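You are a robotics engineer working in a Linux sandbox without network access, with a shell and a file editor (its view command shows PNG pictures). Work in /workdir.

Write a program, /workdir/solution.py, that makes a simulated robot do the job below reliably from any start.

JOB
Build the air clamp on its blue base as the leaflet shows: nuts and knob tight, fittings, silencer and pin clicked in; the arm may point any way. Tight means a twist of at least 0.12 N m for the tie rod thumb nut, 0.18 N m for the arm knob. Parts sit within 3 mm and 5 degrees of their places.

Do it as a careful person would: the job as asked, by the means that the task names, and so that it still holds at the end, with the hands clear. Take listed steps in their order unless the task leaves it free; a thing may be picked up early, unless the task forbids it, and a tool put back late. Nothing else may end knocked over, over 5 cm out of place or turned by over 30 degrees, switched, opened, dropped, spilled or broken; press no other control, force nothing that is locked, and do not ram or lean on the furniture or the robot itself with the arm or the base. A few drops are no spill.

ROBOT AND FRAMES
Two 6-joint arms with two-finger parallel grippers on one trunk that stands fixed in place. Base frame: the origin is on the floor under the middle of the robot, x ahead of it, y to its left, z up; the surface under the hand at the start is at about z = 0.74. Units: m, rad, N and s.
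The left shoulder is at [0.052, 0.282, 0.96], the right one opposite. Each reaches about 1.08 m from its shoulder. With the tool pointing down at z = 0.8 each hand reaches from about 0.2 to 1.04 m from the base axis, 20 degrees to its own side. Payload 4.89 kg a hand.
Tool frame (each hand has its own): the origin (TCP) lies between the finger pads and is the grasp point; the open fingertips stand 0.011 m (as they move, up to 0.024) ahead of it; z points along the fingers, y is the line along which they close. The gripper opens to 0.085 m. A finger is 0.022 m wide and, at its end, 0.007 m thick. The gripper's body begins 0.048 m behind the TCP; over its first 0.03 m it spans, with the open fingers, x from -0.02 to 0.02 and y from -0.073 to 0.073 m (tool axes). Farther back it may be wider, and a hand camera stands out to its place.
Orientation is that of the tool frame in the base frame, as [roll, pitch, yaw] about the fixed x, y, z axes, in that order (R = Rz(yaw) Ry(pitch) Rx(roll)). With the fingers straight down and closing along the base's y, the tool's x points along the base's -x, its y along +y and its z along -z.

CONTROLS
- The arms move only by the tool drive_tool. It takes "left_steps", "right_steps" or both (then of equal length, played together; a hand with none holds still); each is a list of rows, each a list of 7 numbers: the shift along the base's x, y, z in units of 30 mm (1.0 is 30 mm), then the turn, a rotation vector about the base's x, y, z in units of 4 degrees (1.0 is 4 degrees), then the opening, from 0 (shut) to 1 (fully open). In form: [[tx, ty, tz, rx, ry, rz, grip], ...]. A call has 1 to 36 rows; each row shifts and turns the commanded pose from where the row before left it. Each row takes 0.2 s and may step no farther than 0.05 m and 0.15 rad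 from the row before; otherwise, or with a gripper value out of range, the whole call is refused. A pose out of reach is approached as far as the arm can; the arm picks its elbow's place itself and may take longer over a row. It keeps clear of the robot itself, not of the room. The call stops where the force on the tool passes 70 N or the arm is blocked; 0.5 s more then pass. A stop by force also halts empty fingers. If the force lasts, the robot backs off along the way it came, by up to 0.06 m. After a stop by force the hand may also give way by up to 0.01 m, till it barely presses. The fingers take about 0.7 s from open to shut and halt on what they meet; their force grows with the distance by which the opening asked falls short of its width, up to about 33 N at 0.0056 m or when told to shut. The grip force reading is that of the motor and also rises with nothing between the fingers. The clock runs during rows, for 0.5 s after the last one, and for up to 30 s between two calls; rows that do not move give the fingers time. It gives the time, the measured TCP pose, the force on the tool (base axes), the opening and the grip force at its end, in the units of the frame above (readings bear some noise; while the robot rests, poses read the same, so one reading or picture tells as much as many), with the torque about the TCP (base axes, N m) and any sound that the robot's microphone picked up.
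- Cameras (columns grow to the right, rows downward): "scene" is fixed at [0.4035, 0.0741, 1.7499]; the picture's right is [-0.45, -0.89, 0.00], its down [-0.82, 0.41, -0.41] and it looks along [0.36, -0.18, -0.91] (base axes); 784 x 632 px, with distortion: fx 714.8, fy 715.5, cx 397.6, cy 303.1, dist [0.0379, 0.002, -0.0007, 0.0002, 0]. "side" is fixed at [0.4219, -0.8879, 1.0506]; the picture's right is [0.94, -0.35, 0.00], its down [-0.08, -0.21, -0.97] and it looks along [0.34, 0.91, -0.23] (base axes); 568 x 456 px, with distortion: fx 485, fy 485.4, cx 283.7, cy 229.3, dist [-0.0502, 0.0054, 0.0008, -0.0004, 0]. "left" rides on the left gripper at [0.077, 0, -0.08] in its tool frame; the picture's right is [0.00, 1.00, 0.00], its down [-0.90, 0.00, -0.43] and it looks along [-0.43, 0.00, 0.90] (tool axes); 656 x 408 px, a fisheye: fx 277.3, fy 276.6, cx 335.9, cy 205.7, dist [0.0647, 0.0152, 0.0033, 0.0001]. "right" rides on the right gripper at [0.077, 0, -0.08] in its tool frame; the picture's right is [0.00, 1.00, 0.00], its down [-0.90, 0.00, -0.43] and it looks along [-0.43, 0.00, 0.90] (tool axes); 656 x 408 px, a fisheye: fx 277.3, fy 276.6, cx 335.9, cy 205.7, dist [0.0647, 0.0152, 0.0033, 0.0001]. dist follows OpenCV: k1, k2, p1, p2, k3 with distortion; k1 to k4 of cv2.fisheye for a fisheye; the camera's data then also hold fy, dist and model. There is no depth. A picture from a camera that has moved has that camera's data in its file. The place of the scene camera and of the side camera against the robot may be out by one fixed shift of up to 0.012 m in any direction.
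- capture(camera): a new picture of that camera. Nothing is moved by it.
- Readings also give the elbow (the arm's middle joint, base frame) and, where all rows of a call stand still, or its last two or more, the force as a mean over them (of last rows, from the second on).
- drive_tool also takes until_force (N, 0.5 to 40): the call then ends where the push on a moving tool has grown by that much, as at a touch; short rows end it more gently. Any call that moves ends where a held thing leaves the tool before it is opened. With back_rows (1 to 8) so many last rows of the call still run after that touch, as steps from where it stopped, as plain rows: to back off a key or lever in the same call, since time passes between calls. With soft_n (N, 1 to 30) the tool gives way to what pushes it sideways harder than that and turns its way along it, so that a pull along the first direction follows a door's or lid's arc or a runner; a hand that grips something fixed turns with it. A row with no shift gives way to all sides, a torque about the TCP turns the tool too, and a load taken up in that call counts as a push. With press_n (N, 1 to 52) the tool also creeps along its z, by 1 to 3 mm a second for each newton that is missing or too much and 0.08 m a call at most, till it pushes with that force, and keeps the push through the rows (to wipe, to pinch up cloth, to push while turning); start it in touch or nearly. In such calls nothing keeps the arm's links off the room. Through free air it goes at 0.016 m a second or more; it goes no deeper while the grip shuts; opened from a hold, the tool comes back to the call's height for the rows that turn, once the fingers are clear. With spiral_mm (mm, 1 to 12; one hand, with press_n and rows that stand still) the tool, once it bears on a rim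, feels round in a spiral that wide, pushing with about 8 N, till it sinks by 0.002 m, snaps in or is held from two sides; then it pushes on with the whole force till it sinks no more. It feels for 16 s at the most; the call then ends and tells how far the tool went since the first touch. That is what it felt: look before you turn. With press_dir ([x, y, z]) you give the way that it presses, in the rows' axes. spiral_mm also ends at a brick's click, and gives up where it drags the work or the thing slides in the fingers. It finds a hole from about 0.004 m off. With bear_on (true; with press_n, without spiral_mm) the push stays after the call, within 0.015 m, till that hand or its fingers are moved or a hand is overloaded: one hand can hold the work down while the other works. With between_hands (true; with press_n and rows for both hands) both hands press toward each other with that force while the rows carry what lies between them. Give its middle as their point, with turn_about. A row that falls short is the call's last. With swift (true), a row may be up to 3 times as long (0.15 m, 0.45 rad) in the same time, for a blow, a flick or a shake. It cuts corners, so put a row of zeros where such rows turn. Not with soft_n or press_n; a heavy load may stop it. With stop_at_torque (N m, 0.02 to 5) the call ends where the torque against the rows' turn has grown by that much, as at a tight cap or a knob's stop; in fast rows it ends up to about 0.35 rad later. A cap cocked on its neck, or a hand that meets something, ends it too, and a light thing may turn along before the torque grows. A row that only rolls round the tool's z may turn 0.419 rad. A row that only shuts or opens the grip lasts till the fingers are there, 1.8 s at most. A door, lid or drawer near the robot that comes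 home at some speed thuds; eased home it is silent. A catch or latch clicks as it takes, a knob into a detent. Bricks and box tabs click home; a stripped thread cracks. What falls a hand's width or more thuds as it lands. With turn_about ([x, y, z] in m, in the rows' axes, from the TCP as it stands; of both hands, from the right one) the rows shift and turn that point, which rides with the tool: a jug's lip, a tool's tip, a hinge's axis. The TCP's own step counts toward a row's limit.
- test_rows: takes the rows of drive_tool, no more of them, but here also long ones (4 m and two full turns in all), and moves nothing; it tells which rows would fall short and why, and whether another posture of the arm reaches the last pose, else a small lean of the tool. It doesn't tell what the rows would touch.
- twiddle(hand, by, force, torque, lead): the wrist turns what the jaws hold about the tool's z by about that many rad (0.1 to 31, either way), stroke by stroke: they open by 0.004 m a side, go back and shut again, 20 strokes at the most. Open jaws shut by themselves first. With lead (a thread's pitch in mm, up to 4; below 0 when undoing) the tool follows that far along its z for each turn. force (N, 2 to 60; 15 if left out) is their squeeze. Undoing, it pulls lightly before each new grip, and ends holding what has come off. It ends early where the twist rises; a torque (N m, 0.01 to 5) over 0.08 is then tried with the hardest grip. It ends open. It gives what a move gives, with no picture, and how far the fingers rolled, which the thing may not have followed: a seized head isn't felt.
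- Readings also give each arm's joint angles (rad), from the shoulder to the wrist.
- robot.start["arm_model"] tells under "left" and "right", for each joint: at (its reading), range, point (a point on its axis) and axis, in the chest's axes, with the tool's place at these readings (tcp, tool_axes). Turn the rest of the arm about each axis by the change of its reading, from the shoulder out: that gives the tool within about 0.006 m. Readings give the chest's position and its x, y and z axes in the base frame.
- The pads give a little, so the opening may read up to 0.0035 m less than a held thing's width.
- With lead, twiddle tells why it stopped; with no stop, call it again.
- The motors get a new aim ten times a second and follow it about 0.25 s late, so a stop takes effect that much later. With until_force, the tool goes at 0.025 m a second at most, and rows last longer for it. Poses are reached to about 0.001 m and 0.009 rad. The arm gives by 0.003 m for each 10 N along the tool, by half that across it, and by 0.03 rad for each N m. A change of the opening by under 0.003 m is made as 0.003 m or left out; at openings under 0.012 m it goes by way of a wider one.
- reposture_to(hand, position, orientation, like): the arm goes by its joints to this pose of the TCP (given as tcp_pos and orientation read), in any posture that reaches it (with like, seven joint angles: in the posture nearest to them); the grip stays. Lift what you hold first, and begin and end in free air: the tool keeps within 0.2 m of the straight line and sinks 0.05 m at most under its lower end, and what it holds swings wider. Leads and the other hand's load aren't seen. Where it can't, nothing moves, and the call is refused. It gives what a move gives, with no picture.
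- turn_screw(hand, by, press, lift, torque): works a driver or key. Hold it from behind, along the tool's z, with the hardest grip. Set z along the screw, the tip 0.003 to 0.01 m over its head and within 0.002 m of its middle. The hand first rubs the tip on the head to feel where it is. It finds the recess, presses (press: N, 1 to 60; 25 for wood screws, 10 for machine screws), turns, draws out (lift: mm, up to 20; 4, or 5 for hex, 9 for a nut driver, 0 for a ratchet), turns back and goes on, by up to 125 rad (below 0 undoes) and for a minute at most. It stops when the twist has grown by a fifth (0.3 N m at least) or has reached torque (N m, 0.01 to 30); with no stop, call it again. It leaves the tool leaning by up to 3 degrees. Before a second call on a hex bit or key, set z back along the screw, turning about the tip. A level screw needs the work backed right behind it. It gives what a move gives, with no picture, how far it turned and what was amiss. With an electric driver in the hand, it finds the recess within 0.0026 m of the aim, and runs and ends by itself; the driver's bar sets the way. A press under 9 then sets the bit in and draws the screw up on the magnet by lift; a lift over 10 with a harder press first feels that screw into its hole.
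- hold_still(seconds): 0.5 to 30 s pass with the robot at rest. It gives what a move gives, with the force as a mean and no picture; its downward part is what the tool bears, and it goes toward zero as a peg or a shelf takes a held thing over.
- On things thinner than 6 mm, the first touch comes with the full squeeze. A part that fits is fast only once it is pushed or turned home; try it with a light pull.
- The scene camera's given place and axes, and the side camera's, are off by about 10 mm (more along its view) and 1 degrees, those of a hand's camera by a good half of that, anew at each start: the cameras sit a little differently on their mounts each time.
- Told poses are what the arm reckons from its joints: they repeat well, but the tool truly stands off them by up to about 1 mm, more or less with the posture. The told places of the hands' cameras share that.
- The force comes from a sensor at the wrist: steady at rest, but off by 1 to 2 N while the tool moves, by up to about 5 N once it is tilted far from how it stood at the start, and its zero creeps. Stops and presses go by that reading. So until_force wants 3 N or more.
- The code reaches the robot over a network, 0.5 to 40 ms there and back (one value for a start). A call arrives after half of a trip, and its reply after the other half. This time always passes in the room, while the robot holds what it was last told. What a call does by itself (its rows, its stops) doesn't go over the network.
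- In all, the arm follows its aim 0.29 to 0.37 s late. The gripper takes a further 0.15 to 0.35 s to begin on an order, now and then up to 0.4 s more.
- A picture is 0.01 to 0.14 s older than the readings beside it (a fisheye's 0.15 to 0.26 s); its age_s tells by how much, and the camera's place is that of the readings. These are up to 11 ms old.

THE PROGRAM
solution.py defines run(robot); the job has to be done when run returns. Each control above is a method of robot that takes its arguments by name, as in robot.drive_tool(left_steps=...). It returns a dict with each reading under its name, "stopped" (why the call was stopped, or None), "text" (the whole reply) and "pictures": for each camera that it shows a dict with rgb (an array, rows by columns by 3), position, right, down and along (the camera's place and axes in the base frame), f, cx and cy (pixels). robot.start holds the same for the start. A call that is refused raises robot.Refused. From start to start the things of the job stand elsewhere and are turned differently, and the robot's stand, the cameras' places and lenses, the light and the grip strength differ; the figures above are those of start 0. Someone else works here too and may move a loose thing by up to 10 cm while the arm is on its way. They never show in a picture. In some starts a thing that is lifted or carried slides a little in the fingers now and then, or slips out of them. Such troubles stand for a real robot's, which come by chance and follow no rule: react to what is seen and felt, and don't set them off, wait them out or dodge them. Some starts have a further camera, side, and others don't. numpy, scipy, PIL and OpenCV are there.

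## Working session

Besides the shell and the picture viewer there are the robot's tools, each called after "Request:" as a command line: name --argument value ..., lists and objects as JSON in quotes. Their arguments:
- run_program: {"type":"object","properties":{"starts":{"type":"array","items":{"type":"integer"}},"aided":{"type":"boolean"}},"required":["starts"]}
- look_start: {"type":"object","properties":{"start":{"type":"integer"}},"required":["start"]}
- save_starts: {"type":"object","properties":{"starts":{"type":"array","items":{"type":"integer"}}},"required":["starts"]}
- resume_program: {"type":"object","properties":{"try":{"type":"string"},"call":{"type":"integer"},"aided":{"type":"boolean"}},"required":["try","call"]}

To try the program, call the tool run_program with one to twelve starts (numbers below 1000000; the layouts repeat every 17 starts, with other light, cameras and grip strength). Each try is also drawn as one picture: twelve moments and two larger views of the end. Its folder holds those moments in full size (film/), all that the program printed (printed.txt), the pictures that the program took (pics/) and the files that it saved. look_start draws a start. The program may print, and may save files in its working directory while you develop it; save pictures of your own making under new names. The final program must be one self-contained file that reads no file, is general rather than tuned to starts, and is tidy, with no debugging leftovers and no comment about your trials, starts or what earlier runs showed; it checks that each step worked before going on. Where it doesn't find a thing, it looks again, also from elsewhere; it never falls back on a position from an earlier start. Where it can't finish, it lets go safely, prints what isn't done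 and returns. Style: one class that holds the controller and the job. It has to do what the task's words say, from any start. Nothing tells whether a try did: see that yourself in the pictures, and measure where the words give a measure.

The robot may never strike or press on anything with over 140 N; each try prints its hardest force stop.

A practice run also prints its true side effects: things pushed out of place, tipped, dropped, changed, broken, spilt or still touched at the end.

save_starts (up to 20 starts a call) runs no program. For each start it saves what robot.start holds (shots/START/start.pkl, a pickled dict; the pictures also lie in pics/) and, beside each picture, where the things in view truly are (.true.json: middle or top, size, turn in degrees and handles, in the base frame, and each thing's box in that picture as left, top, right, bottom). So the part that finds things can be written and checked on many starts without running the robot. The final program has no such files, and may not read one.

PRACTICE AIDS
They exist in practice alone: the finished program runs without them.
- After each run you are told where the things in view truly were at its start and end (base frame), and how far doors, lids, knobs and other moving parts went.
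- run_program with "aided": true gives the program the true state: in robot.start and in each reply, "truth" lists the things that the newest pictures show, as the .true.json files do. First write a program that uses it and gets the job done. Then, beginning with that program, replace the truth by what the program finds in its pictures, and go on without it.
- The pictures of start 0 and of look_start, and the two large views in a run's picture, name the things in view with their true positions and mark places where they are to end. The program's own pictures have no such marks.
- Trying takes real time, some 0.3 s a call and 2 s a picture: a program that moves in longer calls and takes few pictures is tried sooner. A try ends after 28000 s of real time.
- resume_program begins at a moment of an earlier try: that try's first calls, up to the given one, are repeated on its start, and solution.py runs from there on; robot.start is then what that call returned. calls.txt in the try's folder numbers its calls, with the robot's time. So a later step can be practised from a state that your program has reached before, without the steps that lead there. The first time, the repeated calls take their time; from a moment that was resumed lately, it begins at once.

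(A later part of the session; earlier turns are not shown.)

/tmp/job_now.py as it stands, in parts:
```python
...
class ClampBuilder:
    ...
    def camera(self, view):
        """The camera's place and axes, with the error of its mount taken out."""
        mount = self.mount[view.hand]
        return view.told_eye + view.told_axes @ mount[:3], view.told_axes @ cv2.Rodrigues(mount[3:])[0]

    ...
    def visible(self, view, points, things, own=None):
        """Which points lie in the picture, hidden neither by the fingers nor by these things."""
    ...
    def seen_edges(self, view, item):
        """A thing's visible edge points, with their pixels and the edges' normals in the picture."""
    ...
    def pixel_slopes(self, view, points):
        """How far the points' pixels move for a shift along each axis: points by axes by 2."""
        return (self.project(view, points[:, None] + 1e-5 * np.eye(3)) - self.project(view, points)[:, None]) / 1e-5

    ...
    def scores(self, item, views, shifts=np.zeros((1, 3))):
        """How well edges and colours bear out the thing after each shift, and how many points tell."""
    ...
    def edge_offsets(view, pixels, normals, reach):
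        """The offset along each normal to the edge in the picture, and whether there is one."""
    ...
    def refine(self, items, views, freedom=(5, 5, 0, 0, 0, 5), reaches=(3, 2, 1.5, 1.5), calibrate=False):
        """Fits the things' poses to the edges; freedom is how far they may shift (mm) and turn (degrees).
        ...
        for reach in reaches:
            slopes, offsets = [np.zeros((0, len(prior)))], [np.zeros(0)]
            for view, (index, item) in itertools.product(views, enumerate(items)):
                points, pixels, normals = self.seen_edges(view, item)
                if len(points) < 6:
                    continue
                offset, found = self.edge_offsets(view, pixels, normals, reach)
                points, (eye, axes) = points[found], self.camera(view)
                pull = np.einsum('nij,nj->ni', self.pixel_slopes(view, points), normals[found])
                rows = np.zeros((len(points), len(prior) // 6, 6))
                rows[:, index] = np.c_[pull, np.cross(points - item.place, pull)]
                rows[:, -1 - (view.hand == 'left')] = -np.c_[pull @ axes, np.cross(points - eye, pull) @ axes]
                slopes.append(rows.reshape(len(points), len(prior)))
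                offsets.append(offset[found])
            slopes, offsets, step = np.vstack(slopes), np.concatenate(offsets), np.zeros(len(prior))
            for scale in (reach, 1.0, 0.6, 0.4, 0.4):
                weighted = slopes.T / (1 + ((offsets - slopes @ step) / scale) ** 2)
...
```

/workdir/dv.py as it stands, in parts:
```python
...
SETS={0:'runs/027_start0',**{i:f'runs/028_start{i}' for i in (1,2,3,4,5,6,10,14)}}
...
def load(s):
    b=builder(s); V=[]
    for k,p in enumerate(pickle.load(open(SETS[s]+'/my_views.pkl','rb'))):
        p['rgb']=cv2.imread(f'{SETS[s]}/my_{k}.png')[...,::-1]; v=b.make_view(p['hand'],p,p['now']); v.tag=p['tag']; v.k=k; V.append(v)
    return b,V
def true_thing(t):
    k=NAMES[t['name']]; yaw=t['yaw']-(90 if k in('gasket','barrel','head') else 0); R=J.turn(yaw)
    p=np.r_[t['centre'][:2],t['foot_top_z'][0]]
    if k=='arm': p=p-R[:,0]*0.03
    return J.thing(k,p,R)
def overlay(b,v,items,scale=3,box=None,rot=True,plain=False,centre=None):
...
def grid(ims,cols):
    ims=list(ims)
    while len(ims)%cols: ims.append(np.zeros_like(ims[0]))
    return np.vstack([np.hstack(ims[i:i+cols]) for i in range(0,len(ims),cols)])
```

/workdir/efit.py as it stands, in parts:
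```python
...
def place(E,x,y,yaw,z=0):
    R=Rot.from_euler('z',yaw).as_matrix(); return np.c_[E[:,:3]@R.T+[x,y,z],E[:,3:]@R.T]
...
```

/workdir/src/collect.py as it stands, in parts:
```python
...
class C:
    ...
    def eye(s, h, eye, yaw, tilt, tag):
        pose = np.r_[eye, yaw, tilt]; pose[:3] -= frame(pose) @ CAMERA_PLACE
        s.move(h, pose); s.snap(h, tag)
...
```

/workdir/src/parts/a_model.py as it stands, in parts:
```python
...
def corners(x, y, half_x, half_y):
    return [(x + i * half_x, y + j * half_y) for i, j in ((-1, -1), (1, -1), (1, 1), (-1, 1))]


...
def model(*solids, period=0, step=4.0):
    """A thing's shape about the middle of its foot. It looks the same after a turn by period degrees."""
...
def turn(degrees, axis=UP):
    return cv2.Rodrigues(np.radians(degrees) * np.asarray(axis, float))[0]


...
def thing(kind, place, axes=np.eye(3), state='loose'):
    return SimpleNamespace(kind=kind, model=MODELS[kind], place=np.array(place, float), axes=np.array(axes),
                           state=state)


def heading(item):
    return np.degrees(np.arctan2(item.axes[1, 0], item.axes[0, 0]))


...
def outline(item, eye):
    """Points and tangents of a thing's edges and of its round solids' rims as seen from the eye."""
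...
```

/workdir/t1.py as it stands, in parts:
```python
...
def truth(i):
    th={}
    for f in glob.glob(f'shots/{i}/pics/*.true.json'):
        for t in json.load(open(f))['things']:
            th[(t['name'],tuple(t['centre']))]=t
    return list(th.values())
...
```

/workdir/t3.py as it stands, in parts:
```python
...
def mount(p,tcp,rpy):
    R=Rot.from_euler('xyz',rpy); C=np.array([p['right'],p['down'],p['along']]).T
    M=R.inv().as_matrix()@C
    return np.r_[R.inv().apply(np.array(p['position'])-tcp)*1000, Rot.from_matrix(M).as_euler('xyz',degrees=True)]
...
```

View /workdir/v/a.png

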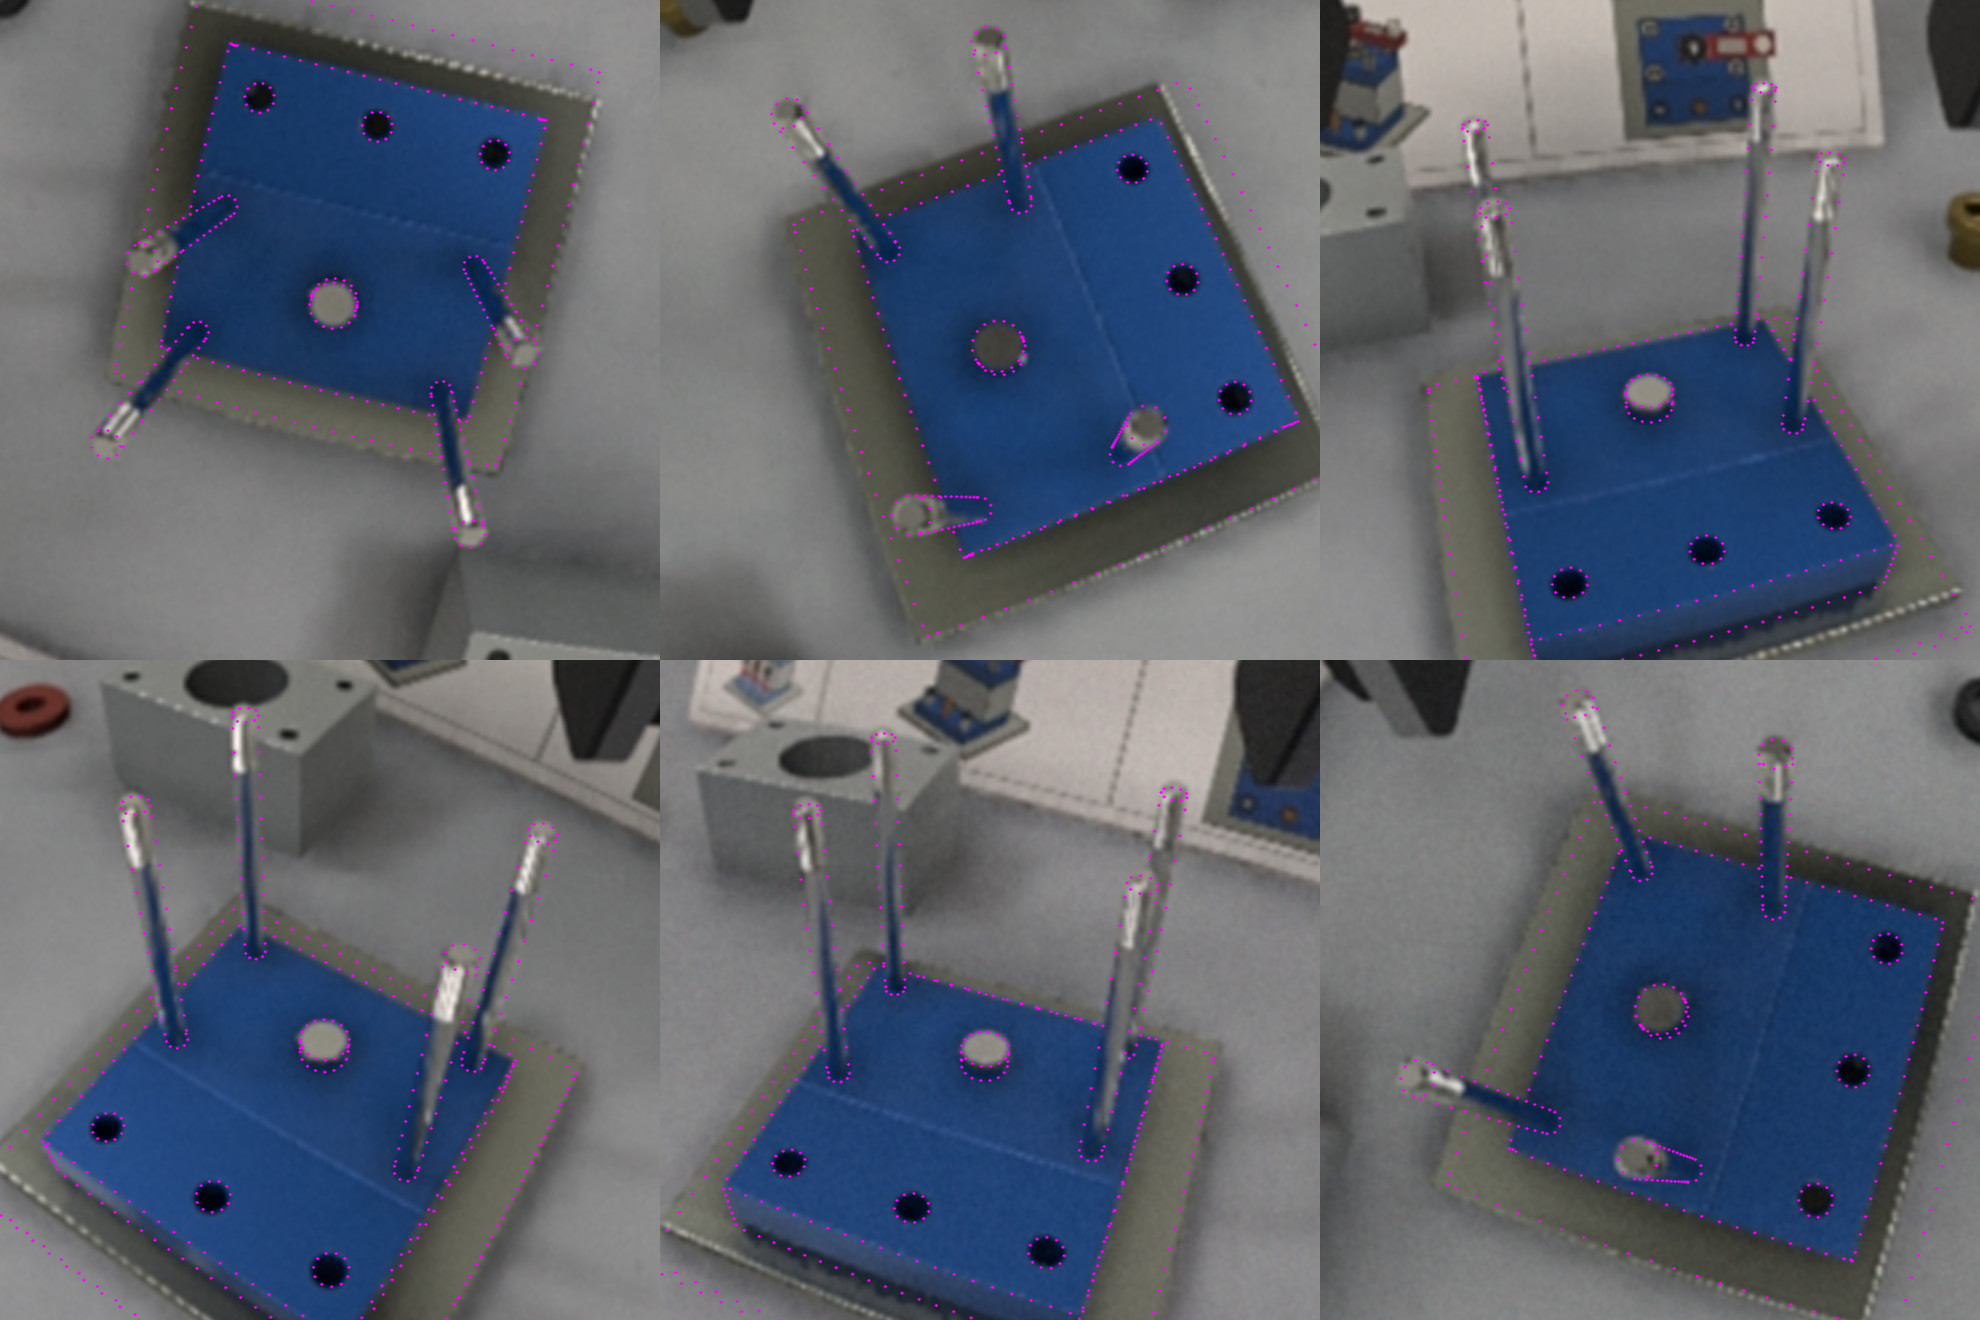

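```bash
cd /workdir; cat > u3.py <<'E'
from dv import *
import itertools
CAL=pickle.load(open('cal_all.pkl','rb'))
def colour_stats():
    pass
s=int(sys.argv[1]); b,V=load(s); b.mount,p,R=CAL[s]; base=J.thing('base',p,R)
T=[true_thing(t) for t in truth(s)]; b.things=[base]+T
ims=[]
for t in T:
    W=sorted(V,key=lambda v:np.linalg.norm(b.camera(v)[0]-t.place)+(0 if len(b.seen_edges(v,t)[0])>15 else 9))[:6]
    p0=t.place.copy(); e0=b.scores(t,W); b.refine([t],W); e=b.scores(t,W)
    print(t.kind,(t.place-p0)*1000,np.round(e0[:2],2).ravel(),np.round(e[:2],2).ravel(),round(b.misfit,2))
    if t.kind not in [k for k,_ in ims]: ims+=[(t.kind,overlay(b,v,[t],5 if t.model.radius<.03 and t.kind!='piston rod' else 2,(245,245))) for v in W[:4]]
cv2.imwrite('v/a.png',grid([i for _,i in ims],8))
E
python3 u3.py 1
```

```text
gasket [-0.246 -0.237 -0.   ] [0.79 0.51] [0.79 0.52] 0.7
gasket [0.162 0.119 0.   ] [0.77 0.51] [0.76 0.51] 0.51
buffer ring [-0.206  0.016 -0.   ] [0.81 0.43] [0.82 0.42] 0.66
buffer ring [-0.965 -1.231 -0.   ] [0.75 0.4 ] [0.76 0.39] 0.6
barrel [-1.23   1.083 -0.   ] [0.47 0.93] [0.66 0.93] 0.52
piston rod [-2.025 -0.735 -0.   ] [0.43 0.35] [0.57 0.34] 0.51
piston ring [-1.948  0.548 -0.   ] [0.76 0.28] [0.82 0.28] 0.54
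head [-2.056  0.079 -0.   ] [0.66 0.52] [0.85 0.57] 0.39
bush [1.346 1.005 0.   ] [0.73 0.39] [0.75 0.39] 0.47
wiper [ 1.392 -0.385 -0.   ] [0.75 0.72] [0.81 0.77] 0.41
arm [-0.276 -1.436 -0.   ] [0.81 0.49] [0.85 0.46] 0.4
nut [ 1.3   -0.553 -0.   ] [0.57 0.85] [0.74 0.85] 0.46
nut [ 0.877 -0.891  0.   ] [0.51 0.85] [0.58 0.85] 0.79
nut [ 0.261 -0.003 -0.   ] [0.54 0.87] [0.54 0.87] 0.62
nut [ 1.976 -0.863 -0.   ] [0.45 0.85] [0.7  0.84] 0.52
knob [ 1.233 -1.425 -0.   ] [0.63 0.62] [0.77 0.63] 0.72
```

View /workdir/v/a.png

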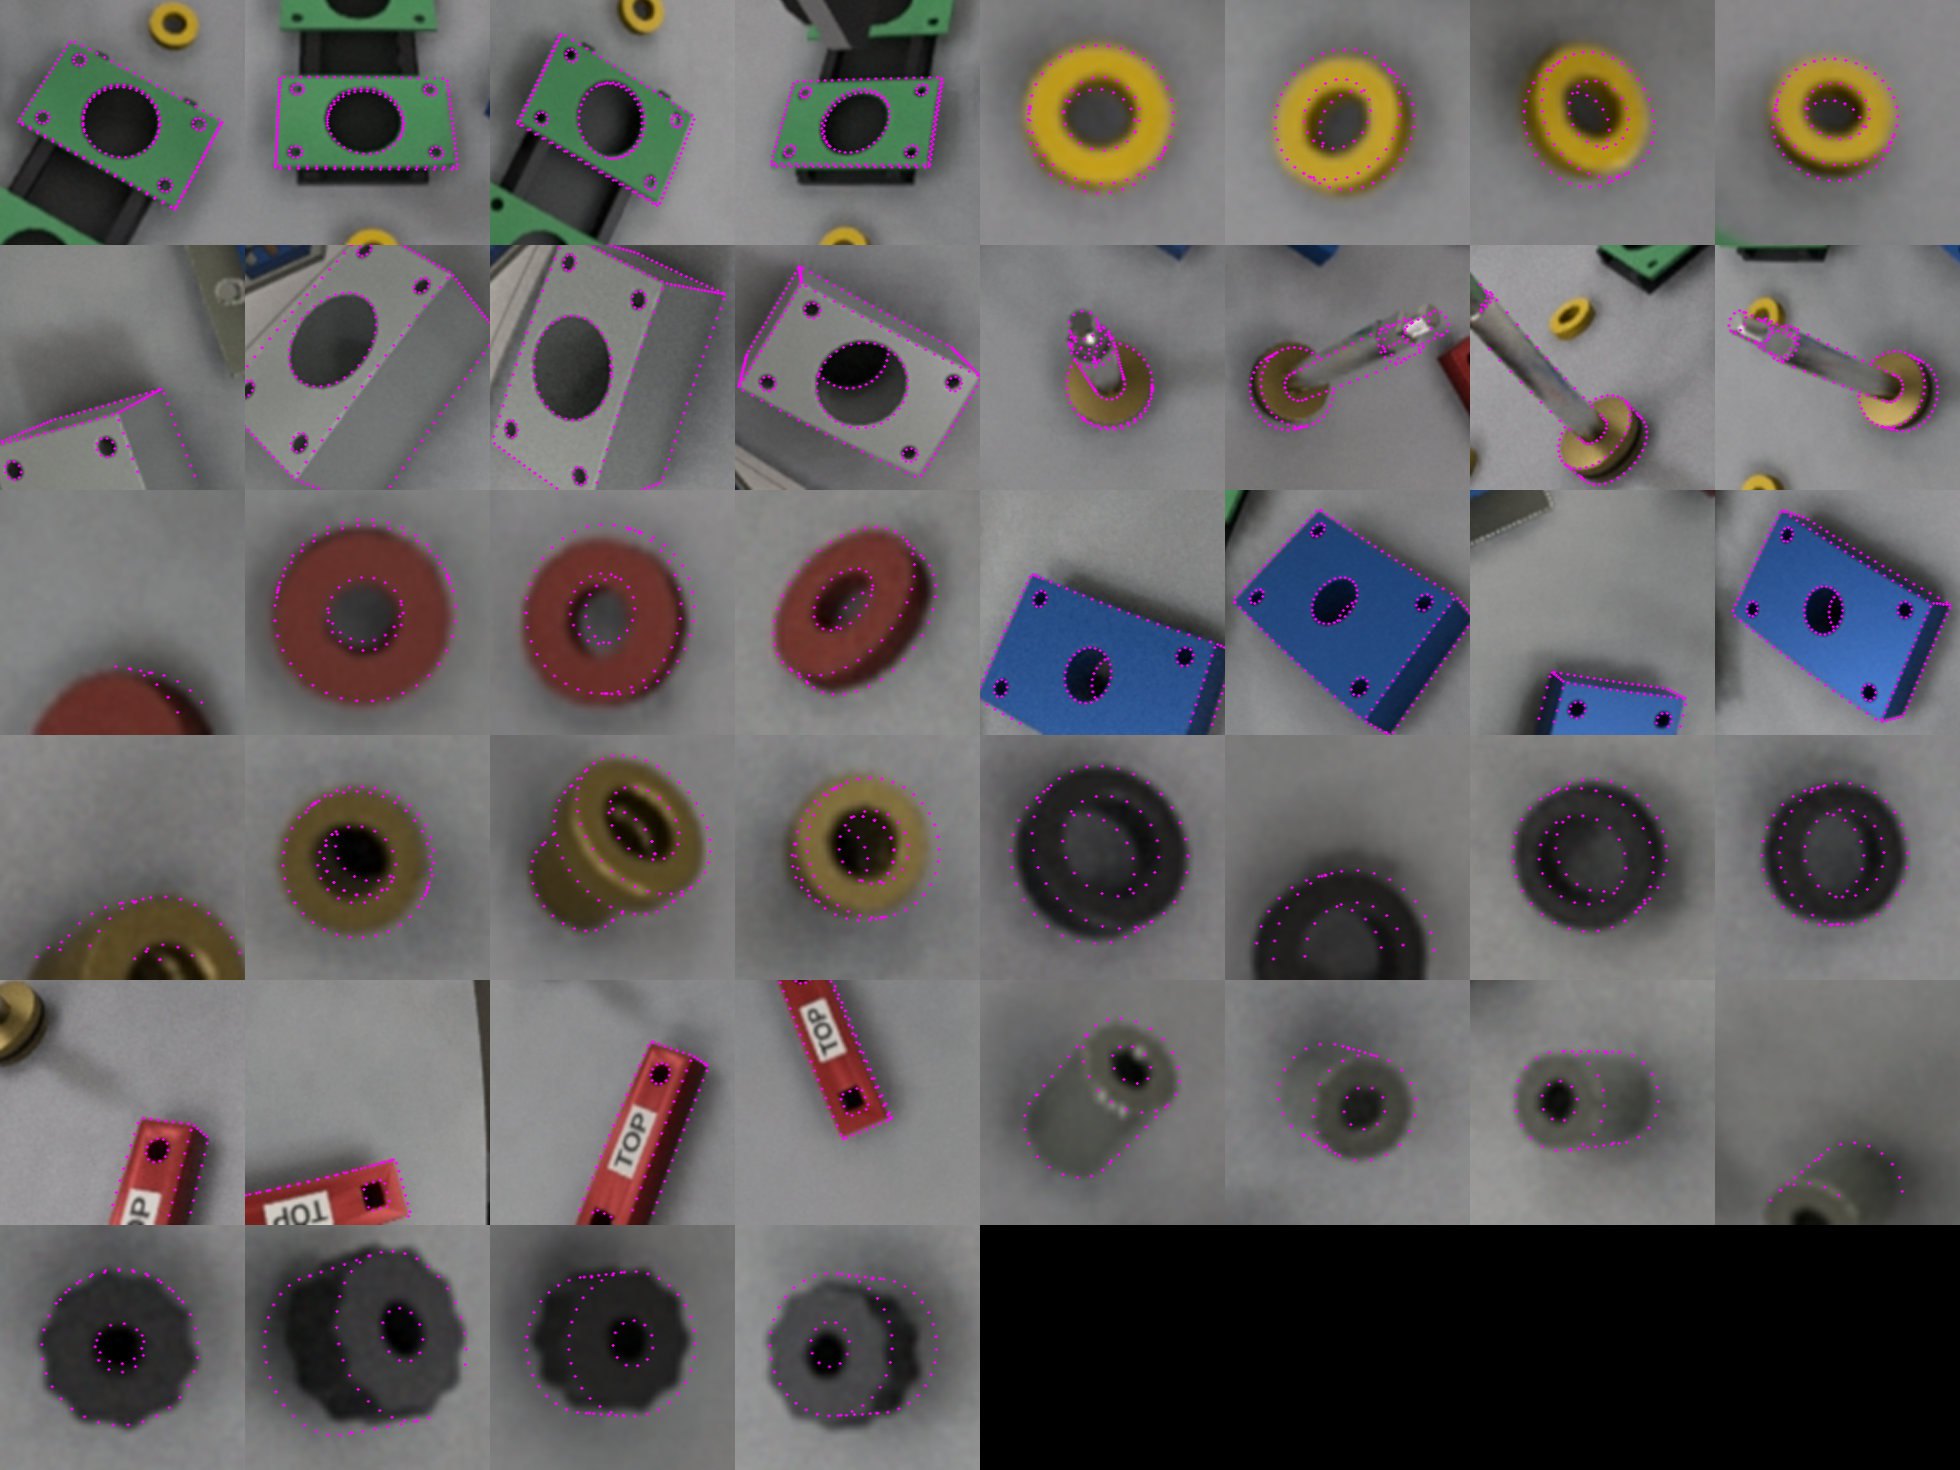

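```bash
cd /workdir; cat > u4.py <<'E'
from dv import *
from scipy.spatial.transform import Rotation as Rot
import itertools
m,block,disc=J.model,J.block,J.disc
D0=dict(pl_x=-14,pl_hx=59,pl_hy=62,pl_z=6,bl_x=-18.5,bl_hx=45.5,bl_hy=46,bl_z=26,port_x=-51,port_y=34,port_r=4.2,peg_r=6.5,peg_z=32,tie_top=110,tie_r=3,
 hx=19,hy=36,g_r=3.35,g_a=27,g_b=46,g_bore=20,g_z=17,b_r=3.35,b_a=27,b_b=46,b_bore=19.8,b_z=50,h_r=3.35,h_a=27,h_b=46,h_bore=10.25,h_z=18,
 y_r=14,y_b=7.4,y_z=8,r_r=18,r_b=7.5,r_z=8,w_r=12,w_b=7.4,w_z=8,bu_r0=9.8,bu_z0=16,bu_r=14,bu_z=24,bu_b=7.35,p_r=19.5,p_z=14,sh_r=7,sh_z=94,top_z=119.5,
 n_r=8,n_b=3.2,n_z=22,k_r=13.3,k_b=4.2,k_z0=5,k_r0=8,k_z=18,a_hx=43,a_hy=11,a_x=30,a_hole=62,a_r=4.35,a_sq=5,a_z=14)
try: D0.update(pickle.load(open('dims.pkl','rb')))
except Exception: pass
def models(D,only=None):
    d=types.SimpleNamespace(**D); T=J.corners(0,0,d.hx,d.hy); H=lambda r:[(x,y,r) for x,y in T]
    F={'base':lambda:[block('steel',0,d.pl_z,d.pl_hx,d.pl_hy,at=(d.pl_x,0)),block('blue',d.pl_z,d.bl_z,d.bl_hx,d.bl_hy,at=(d.bl_x,0),holes=[(d.port_x,y,d.port_r) for y in (0,d.port_y,-d.port_y)]),disc('steel',d.bl_z,d.peg_z,d.peg_r)]+[disc('steel',d.bl_z,d.tie_top,d.tie_r,at=a) for a in T],
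     'gasket':lambda:[block('green',d.g_z-17,d.g_z-14,d.g_a,d.g_b,bore=d.g_bore,holes=H(d.g_r))],
     'barrel':lambda:[block('grey',0,d.b_z,d.b_a,d.b_b,bore=d.b_bore,holes=H(d.b_r))],
     'head':lambda:[block('blue',0,d.h_z,d.h_a,d.h_b,bore=d.h_bore,holes=H(d.h_r))],
     'buffer ring':lambda:[disc('yellow',0,d.y_z,d.y_r,bore=d.y_b)],'piston ring':lambda:[disc('red',0,d.r_z,d.r_r,bore=d.r_b)],'wiper':lambda:[disc('black',0,d.w_z,d.w_r,bore=d.w_b)],
     'bush':lambda:[disc('brass',0,d.bu_z0,d.bu_r0,bore=d.bu_b),disc('brass',d.bu_z0,d.bu_z,d.bu_r,bore=d.bu_b)],
     'piston rod':lambda:[disc('brass',0,d.p_z,d.p_r),disc('steel',d.p_z,d.sh_z,d.sh_r),block('steel',d.sh_z,106.5,4.4,4.4),disc('steel',106.5,d.top_z,4)],
     'nut':lambda:[disc('grey',0,d.n_z,d.n_r,bore=d.n_b)],'knob':lambda:[disc('black',0,d.k_z0,d.k_r0,bore=d.k_b),disc('black',d.k_z0,d.k_z,d.k_r,bore=d.k_b)],
     'arm':lambda:[block('red',0,d.a_z,d.a_hx,d.a_hy,at=(d.a_x,0),holes=[(d.a_hole,0,d.a_r)],squares=[(0,0,d.a_sq)])]}
    return {k:m(*f(),step=12) for k,f in F.items()}
try: ST=pickle.load(open('ba.pkl','rb'))
except Exception: ST=None
CAL=pickle.load(open('cal_all.pkl','rb')); S=[]
for s in SETS:
    b,V=load(s)
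    for v in V: v.image=np.clip(v.image,0,255).astype(np.uint8); v.tones=v.edges=None; v.lens={k:x for k,x in v.lens.items() if k!='rgb'}
    b.mount,p,R=CAL[s]; b.things=[J.thing('base',p,R)]+[true_thing(t) for t in truth(s)]; b.true=[t.place.copy() for t in b.things]
    if ST:
        b.mount=ST[s][0]
        for t,(p,R) in zip(b.things,ST[s][1]): t.place,t.axes=p,R
    S.append((s,b,V))
K=list(D0); D=dict(D0); nd=len(K)
for reach in eval(sys.argv[1]):
    M=models(D); dM=[models({**D,k:D[k]+1e-3}) for k in K]
    dep={kind:[i for i in range(nd) if dM[i][kind].edges.shape==M[kind].edges.shape and abs(dM[i][kind].edges-M[kind].edges).max()>1e-9] for kind in M}
    rows=[]
    for si,(s,b,V) in enumerate(S):
        for t in b.things: t.model=M[t.kind]
        A=[];O=[];KK=[]; n=len(b.things)
        for v in V:
            u8=v.image; v.image=u8.astype(np.float32); eye,axes=b.camera(v)
            for ti,t in enumerate(b.things):
                dd=t.place-eye
                if np.linalg.norm(dd)>0.34: continue
                P,Tn=J.outline(t,eye); seen=b.visible(v,P,b.things,t)
                if seen.sum()<8: continue
                P,u,nr=b.seen_edges(v,t); off,ok=b.edge_offsets(v,u,nr,reach); P0=J.outline(t,eye)[0]
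                if t.kind=='base': ok&=(P[:,2]<0.775)|(P[:,2]>0.848)
                pull=np.einsum('nij,nj->ni',b.pixel_slopes(v,P),nr); r=np.zeros((len(P),nd+12+3*n),np.float32)
                for i in dep[t.kind]:
                    t.model=dM[i][t.kind]; P1=J.outline(t,eye)[0]
                    if P1.shape==P0.shape: r[:,i]=(pull*(P1-P0)[seen]).sum(1)/1e-3
                t.model=M[t.kind]; c=nd+6*(v.hand=='right')
                r[:,c:c+6]=-np.c_[pull@axes,np.cross(P-eye,pull)@axes]*1e-3
                c=nd+12+3*ti; r[:,c:c+3]=np.c_[pull[:,:2],np.cross(P-t.place,pull)[:,2]]*1e-3
                A.append(r[ok]);O.append(off[ok]);KK+=[t.kind]*ok.sum()
            v.image=u8
        rows.append((np.vstack(A),np.concatenate(O),np.array(KK)))
    N=nd+sum(r[0].shape[1]-nd for r in rows); x=np.zeros(N)
    for sc in (reach,1,.6,.4,.4):
        H=np.eye(N)*0.3; g=np.zeros(N); c=nd; IX=[]
        for A,O,_ in rows:
            ix=np.r_[:nd,c:c+A.shape[1]-nd]; c+=A.shape[1]-nd; IX.append(ix)
            w=(1/(1+((O-A@x[ix].astype(np.float32))/sc)**2)).astype(np.float32); H[np.ix_(ix,ix)]+=(A.T*w)@A; g[ix]+=A.T@(w*O)
        x=np.linalg.solve(H,g)
    for i,k in enumerate(K): D[k]+=x[i]
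    for (s,b,V),ix in zip(S,IX):
        y=x[ix][nd:]*1e-3; b.mount={'left':b.mount['left']+y[:6],'right':b.mount['right']+y[6:12]}
        for t,c in zip(b.things,y[12:].reshape(-1,3)): t.place=t.place+[c[0],c[1],0]; t.axes=J.turn(np.degrees(c[2]))@t.axes
    print(reach,[round(float(np.median(abs(O-A@x[ix]))),2) for (A,O,_),ix in zip(rows,IX)],flush=True)
    res=np.concatenate([O-A@x[ix] for (A,O,_),ix in zip(rows,IX)]); kk=np.concatenate([r[2] for r in rows]); del rows
print({k:round(float(np.median(abs(res[kk==k]))),2) for k in M})
print({k:round(float(v),2) for k,v in D.items()})
for s,b,V in S:
    e=np.array([t.place-p for t,p in zip(b.things,b.true)])[1:,:2]*1000
    print(s,b.things[0].place[:2]*1000,round(J.heading(b.things[0]),2),'err',e.mean(0),e.std(0),'dL',(b.mount['left']-CAL[s][0]['left'])*1000)
pickle.dump(D,open('dims.pkl','wb')); pickle.dump({s:(b.mount,[(t.place,t.axes) for t in b.things]) for s,b,V in S},open('ba.pkl','wb'))
E
time python3 u4.py "(4,3,2,1.5)"
```

```text
4 [0.3, 0.35, 0.38, 0.83, 0.47, 0.33, 0.65, 0.3, 0.37]
3 [0.28, 0.31, 0.34, 0.68, 0.39, 0.31, 0.52, 0.28, 0.34]
2 [0.27, 0.3, 0.32, 0.53, 0.37, 0.29, 0.43, 0.27, 0.32]
1.5 [0.26, 0.29, 0.31, 0.47, 0.36, 0.28, 0.38, 0.26, 0.31]
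{'base': 0.38, 'gasket': 0.28, 'barrel': 0.26, 'head': 0.25, 'buffer ring': 0.25, 'piston ring': 0.25, 'wiper': 0.26, 'bush': 0.33, 'piston rod': 0.45, 'nut': 0.32, 'knob': 0.39, 'arm': 0.26}
{'pl_x': -14.77, 'pl_hx': 58.38, 'pl_hy': 63.78, 'pl_z': 9.61, 'bl_x': -18.76, 'bl_hx': 45.43, 'bl_hy': 45.92, 'bl_z': 25.29, 'port_x': -51.12, 'port_y': 34.04, 'port_r': 4.07, 'peg_r': 6.18, 'peg_z': 31.45, 'tie_top': 110.83, 'tie_r': 2.59, 'hx': 19.0, 'hy': 36.0, 'g_r': 3.32, 'g_a': 26.99, 'g_b': 45.86, 'g_bore': 20.19, 'g_z': 16.44, 'b_r': 3.31, 'b_a': 26.93, 'b_b': 45.88, 'b_bore': 19.8, 'b_z': 49.37, 'h_r': 3.17, 'h_a': 26.84, 'h_b': 45.85, 'h_bore': 10.16, 'h_z': 17.24, 'y_r': 13.77, 'y_b': 7.33, 'y_z': 7.12, 'r_r': 17.92, 'r_b': 7.44, 'r_z': 7.15, 'w_r': 11.85, 'w_b': 7.28, 'w_z': 6.7, 'bu_r0': 9.77, 'bu_z0': 17.0, 'bu_r': 14.03, 'bu_z': 23.0, 'bu_b': 7.3, 'p_r': 19.31, 'p_z': 13.05, 'sh_r': 6.77, 'sh_z': 93.72, 'top_z': 118.01, 'n_r': 7.69, 'n_b': 3.03, 'n_z': 21.2, 'k_r': 13.29, 'k_b': 4.06, 'k_z0': 5.17, 'k_r0': 8.52, 'k_z': 17.04, 'a_hx': 42.77, 'a_hy': 10.81, 'a_x': 29.03, 'a_hole': 61.05, 'a_r': 4.14, 'a_sq': 4.66, 'a_z': 13.24}
0 [864.083 -59.9  ] 0.09 err [-0.139  0.439] [0.46  0.358] dL [ 0.354  0.576  0.334  3.464 -0.793 -6.115]
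1 [864.241  39.989] 0.02 err [0.12  0.221] [0.456 0.323] dL [ 0.978  0.668  0.081  3.649 -5.745  7.294]
2 [ 863.715 -110.736] -0.06 err [-0.428 -0.132] [0.369 0.422] dL [-0.062  0.026  0.32   0.622  0.885 -7.516]
3 [863.689  40.37 ] 0.02 err [-0.16   0.395] [0.465 0.63 ] dL [ 2.119  0.952 -6.546 -3.892 -8.975  4.098]
4 [864.04  -60.458] -0.1 err [-0.108  0.143] [0.49  0.398] dL [ -0.141  -0.344   0.114  -1.115   2.3   -11.07 ]
5 [ 864.233 -160.43 ] 0.03 err [ 0.202 -0.747] [0.324 0.425] dL [ 0.432  1.416  0.201  6.595 -1.885  0.35 ]
6 [ 864.932 -159.068] 0.03 err [0.8   0.655] [0.619 0.698] dL [-0.142  0.095  0.381  1.486  0.318  0.507]
10 [864.125 -10.464] -0.01 err [-0.127 -0.031] [0.302 0.295] dL [ 0.815 -0.131  0.222 -0.131 -3.802  0.953]
14 [864.247 -59.916] 0.0 err [0.288 0.132] [0.387 0.355] dL [ 0.456  0.442 -0.041  2.529 -3.052  8.17 ]
real	1m16.785s
user	1m21.883s
sys	0m1.094s
```

```bash
cd /workdir; sed -i 's/if t.kind==.base.: ok&=.*/if t.kind=="base": ok\&=(P[:,2]<0.7725)\&(P[:,2]>0.752)\&~((abs(abs(P[:,1]-t.place[1])-.036)<.0035)\&(abs(abs(P[:,0]-t.place[0])-.019)<.0035))/' u4.py; time python3 u4.py "(6,4,3,2,1.5)"
```

```text
6 [0.29, 0.33, 0.37, 0.42, 0.42, 0.32, 0.68, 0.29, 0.37]
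4 [0.26, 0.3, 0.32, 0.34, 0.37, 0.29, 0.54, 0.26, 0.32]
3 [0.25, 0.3, 0.31, 0.33, 0.37, 0.28, 0.47, 0.25, 0.31]
2 [0.24, 0.28, 0.3, 0.32, 0.35, 0.27, 0.43, 0.24, 0.3]
1.5 [0.24, 0.28, 0.29, 0.31, 0.34, 0.26, 0.4, 0.24, 0.29]
{'base': 0.32, 'gasket': 0.27, 'barrel': 0.25, 'head': 0.25, 'buffer ring': 0.26, 'piston ring': 0.25, 'wiper': 0.29, 'bush': 0.29, 'piston rod': 0.44, 'nut': 0.31, 'knob': 0.38, 'arm': 0.27}
{'pl_x': -14.77, 'pl_hx': 58.38, 'pl_hy': 63.78, 'pl_z': 9.61, 'bl_x': -18.76, 'bl_hx': 45.47, 'bl_hy': 45.93, 'bl_z': 25.24, 'port_x': -51.08, 'port_y': 34.04, 'port_r': 4.07, 'peg_r': 6.18, 'peg_z': 31.51, 'tie_top': 110.83, 'tie_r': 2.59, 'hx': 19.01, 'hy': 36.02, 'g_r': 3.33, 'g_a': 27.02, 'g_b': 45.85, 'g_bore': 20.19, 'g_z': 16.5, 'b_r': 3.3, 'b_a': 26.93, 'b_b': 45.88, 'b_bore': 19.81, 'b_z': 49.42, 'h_r': 3.18, 'h_a': 26.84, 'h_b': 45.85, 'h_bore': 10.17, 'h_z': 17.24, 'y_r': 13.78, 'y_b': 7.33, 'y_z': 7.08, 'r_r': 17.92, 'r_b': 7.43, 'r_z': 7.16, 'w_r': 11.9, 'w_b': 11.91, 'w_z': 6.55, 'bu_r0': 9.7, 'bu_z0': 23.13, 'bu_r': 13.98, 'bu_z': 23.09, 'bu_b': 7.16, 'p_r': 19.31, 'p_z': 13.08, 'sh_r': 6.77, 'sh_z': 93.55, 'top_z': 117.84, 'n_r': 7.69, 'n_b': 3.03, 'n_z': 21.24, 'k_r': 13.29, 'k_b': 4.06, 'k_z0': 5.15, 'k_r0': 8.66, 'k_z': 17.04, 'a_hx': 42.78, 'a_hy': 10.82, 'a_x': 29.03, 'a_hole': 61.06, 'a_r': 4.13, 'a_sq': 4.65, 'a_z': 13.22}
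0 [864.127 -59.878] 0.08 err [-0.142  0.447] [0.462 0.372] dL [ 0.401  0.631  0.299  3.65  -0.907 -6.099]
1 [864.225  39.983] 0.0 err [0.112 0.224] [0.448 0.33 ] dL [ 0.994  0.668  0.028  3.653 -5.747  7.344]
2 [ 863.665 -110.745] -0.04 err [-0.427 -0.131] [0.37  0.417] dL [-0.084  0.026  0.269  0.603  0.933 -7.518]
3 [863.614  40.094] -0.01 err [-0.212  0.263] [0.367 0.382] dL [  0.339   3.803 -10.782   0.308  -1.587   6.241]
4 [864.025 -60.421] -0.1 err [-0.116  0.15 ] [0.491 0.404] dL [  0.014  -0.322   0.077  -1.048   1.868 -11.24 ]
5 [ 864.2   -160.492] 0.03 err [ 0.216 -0.741] [0.333 0.432] dL [ 0.407  1.394  0.209  6.494 -1.801  0.499]
6 [ 864.608 -159.617] -0.12 err [0.453 0.575] [0.555 0.603] dL [-0.115  0.225  0.15   2.032 -0.067  0.985]
10 [864.128 -10.458] -0.02 err [-0.141 -0.035] [0.31  0.294] dL [ 0.878 -0.122  0.194 -0.133 -4.01   0.95 ]
14 [864.215 -59.839] 0.03 err [0.295 0.134] [0.393 0.362] dL [ 0.471  0.403 -0.017  2.4   -3.055  8.295]
real	1m30.276s
user	1m34.822s
sys	0m1.139s
```

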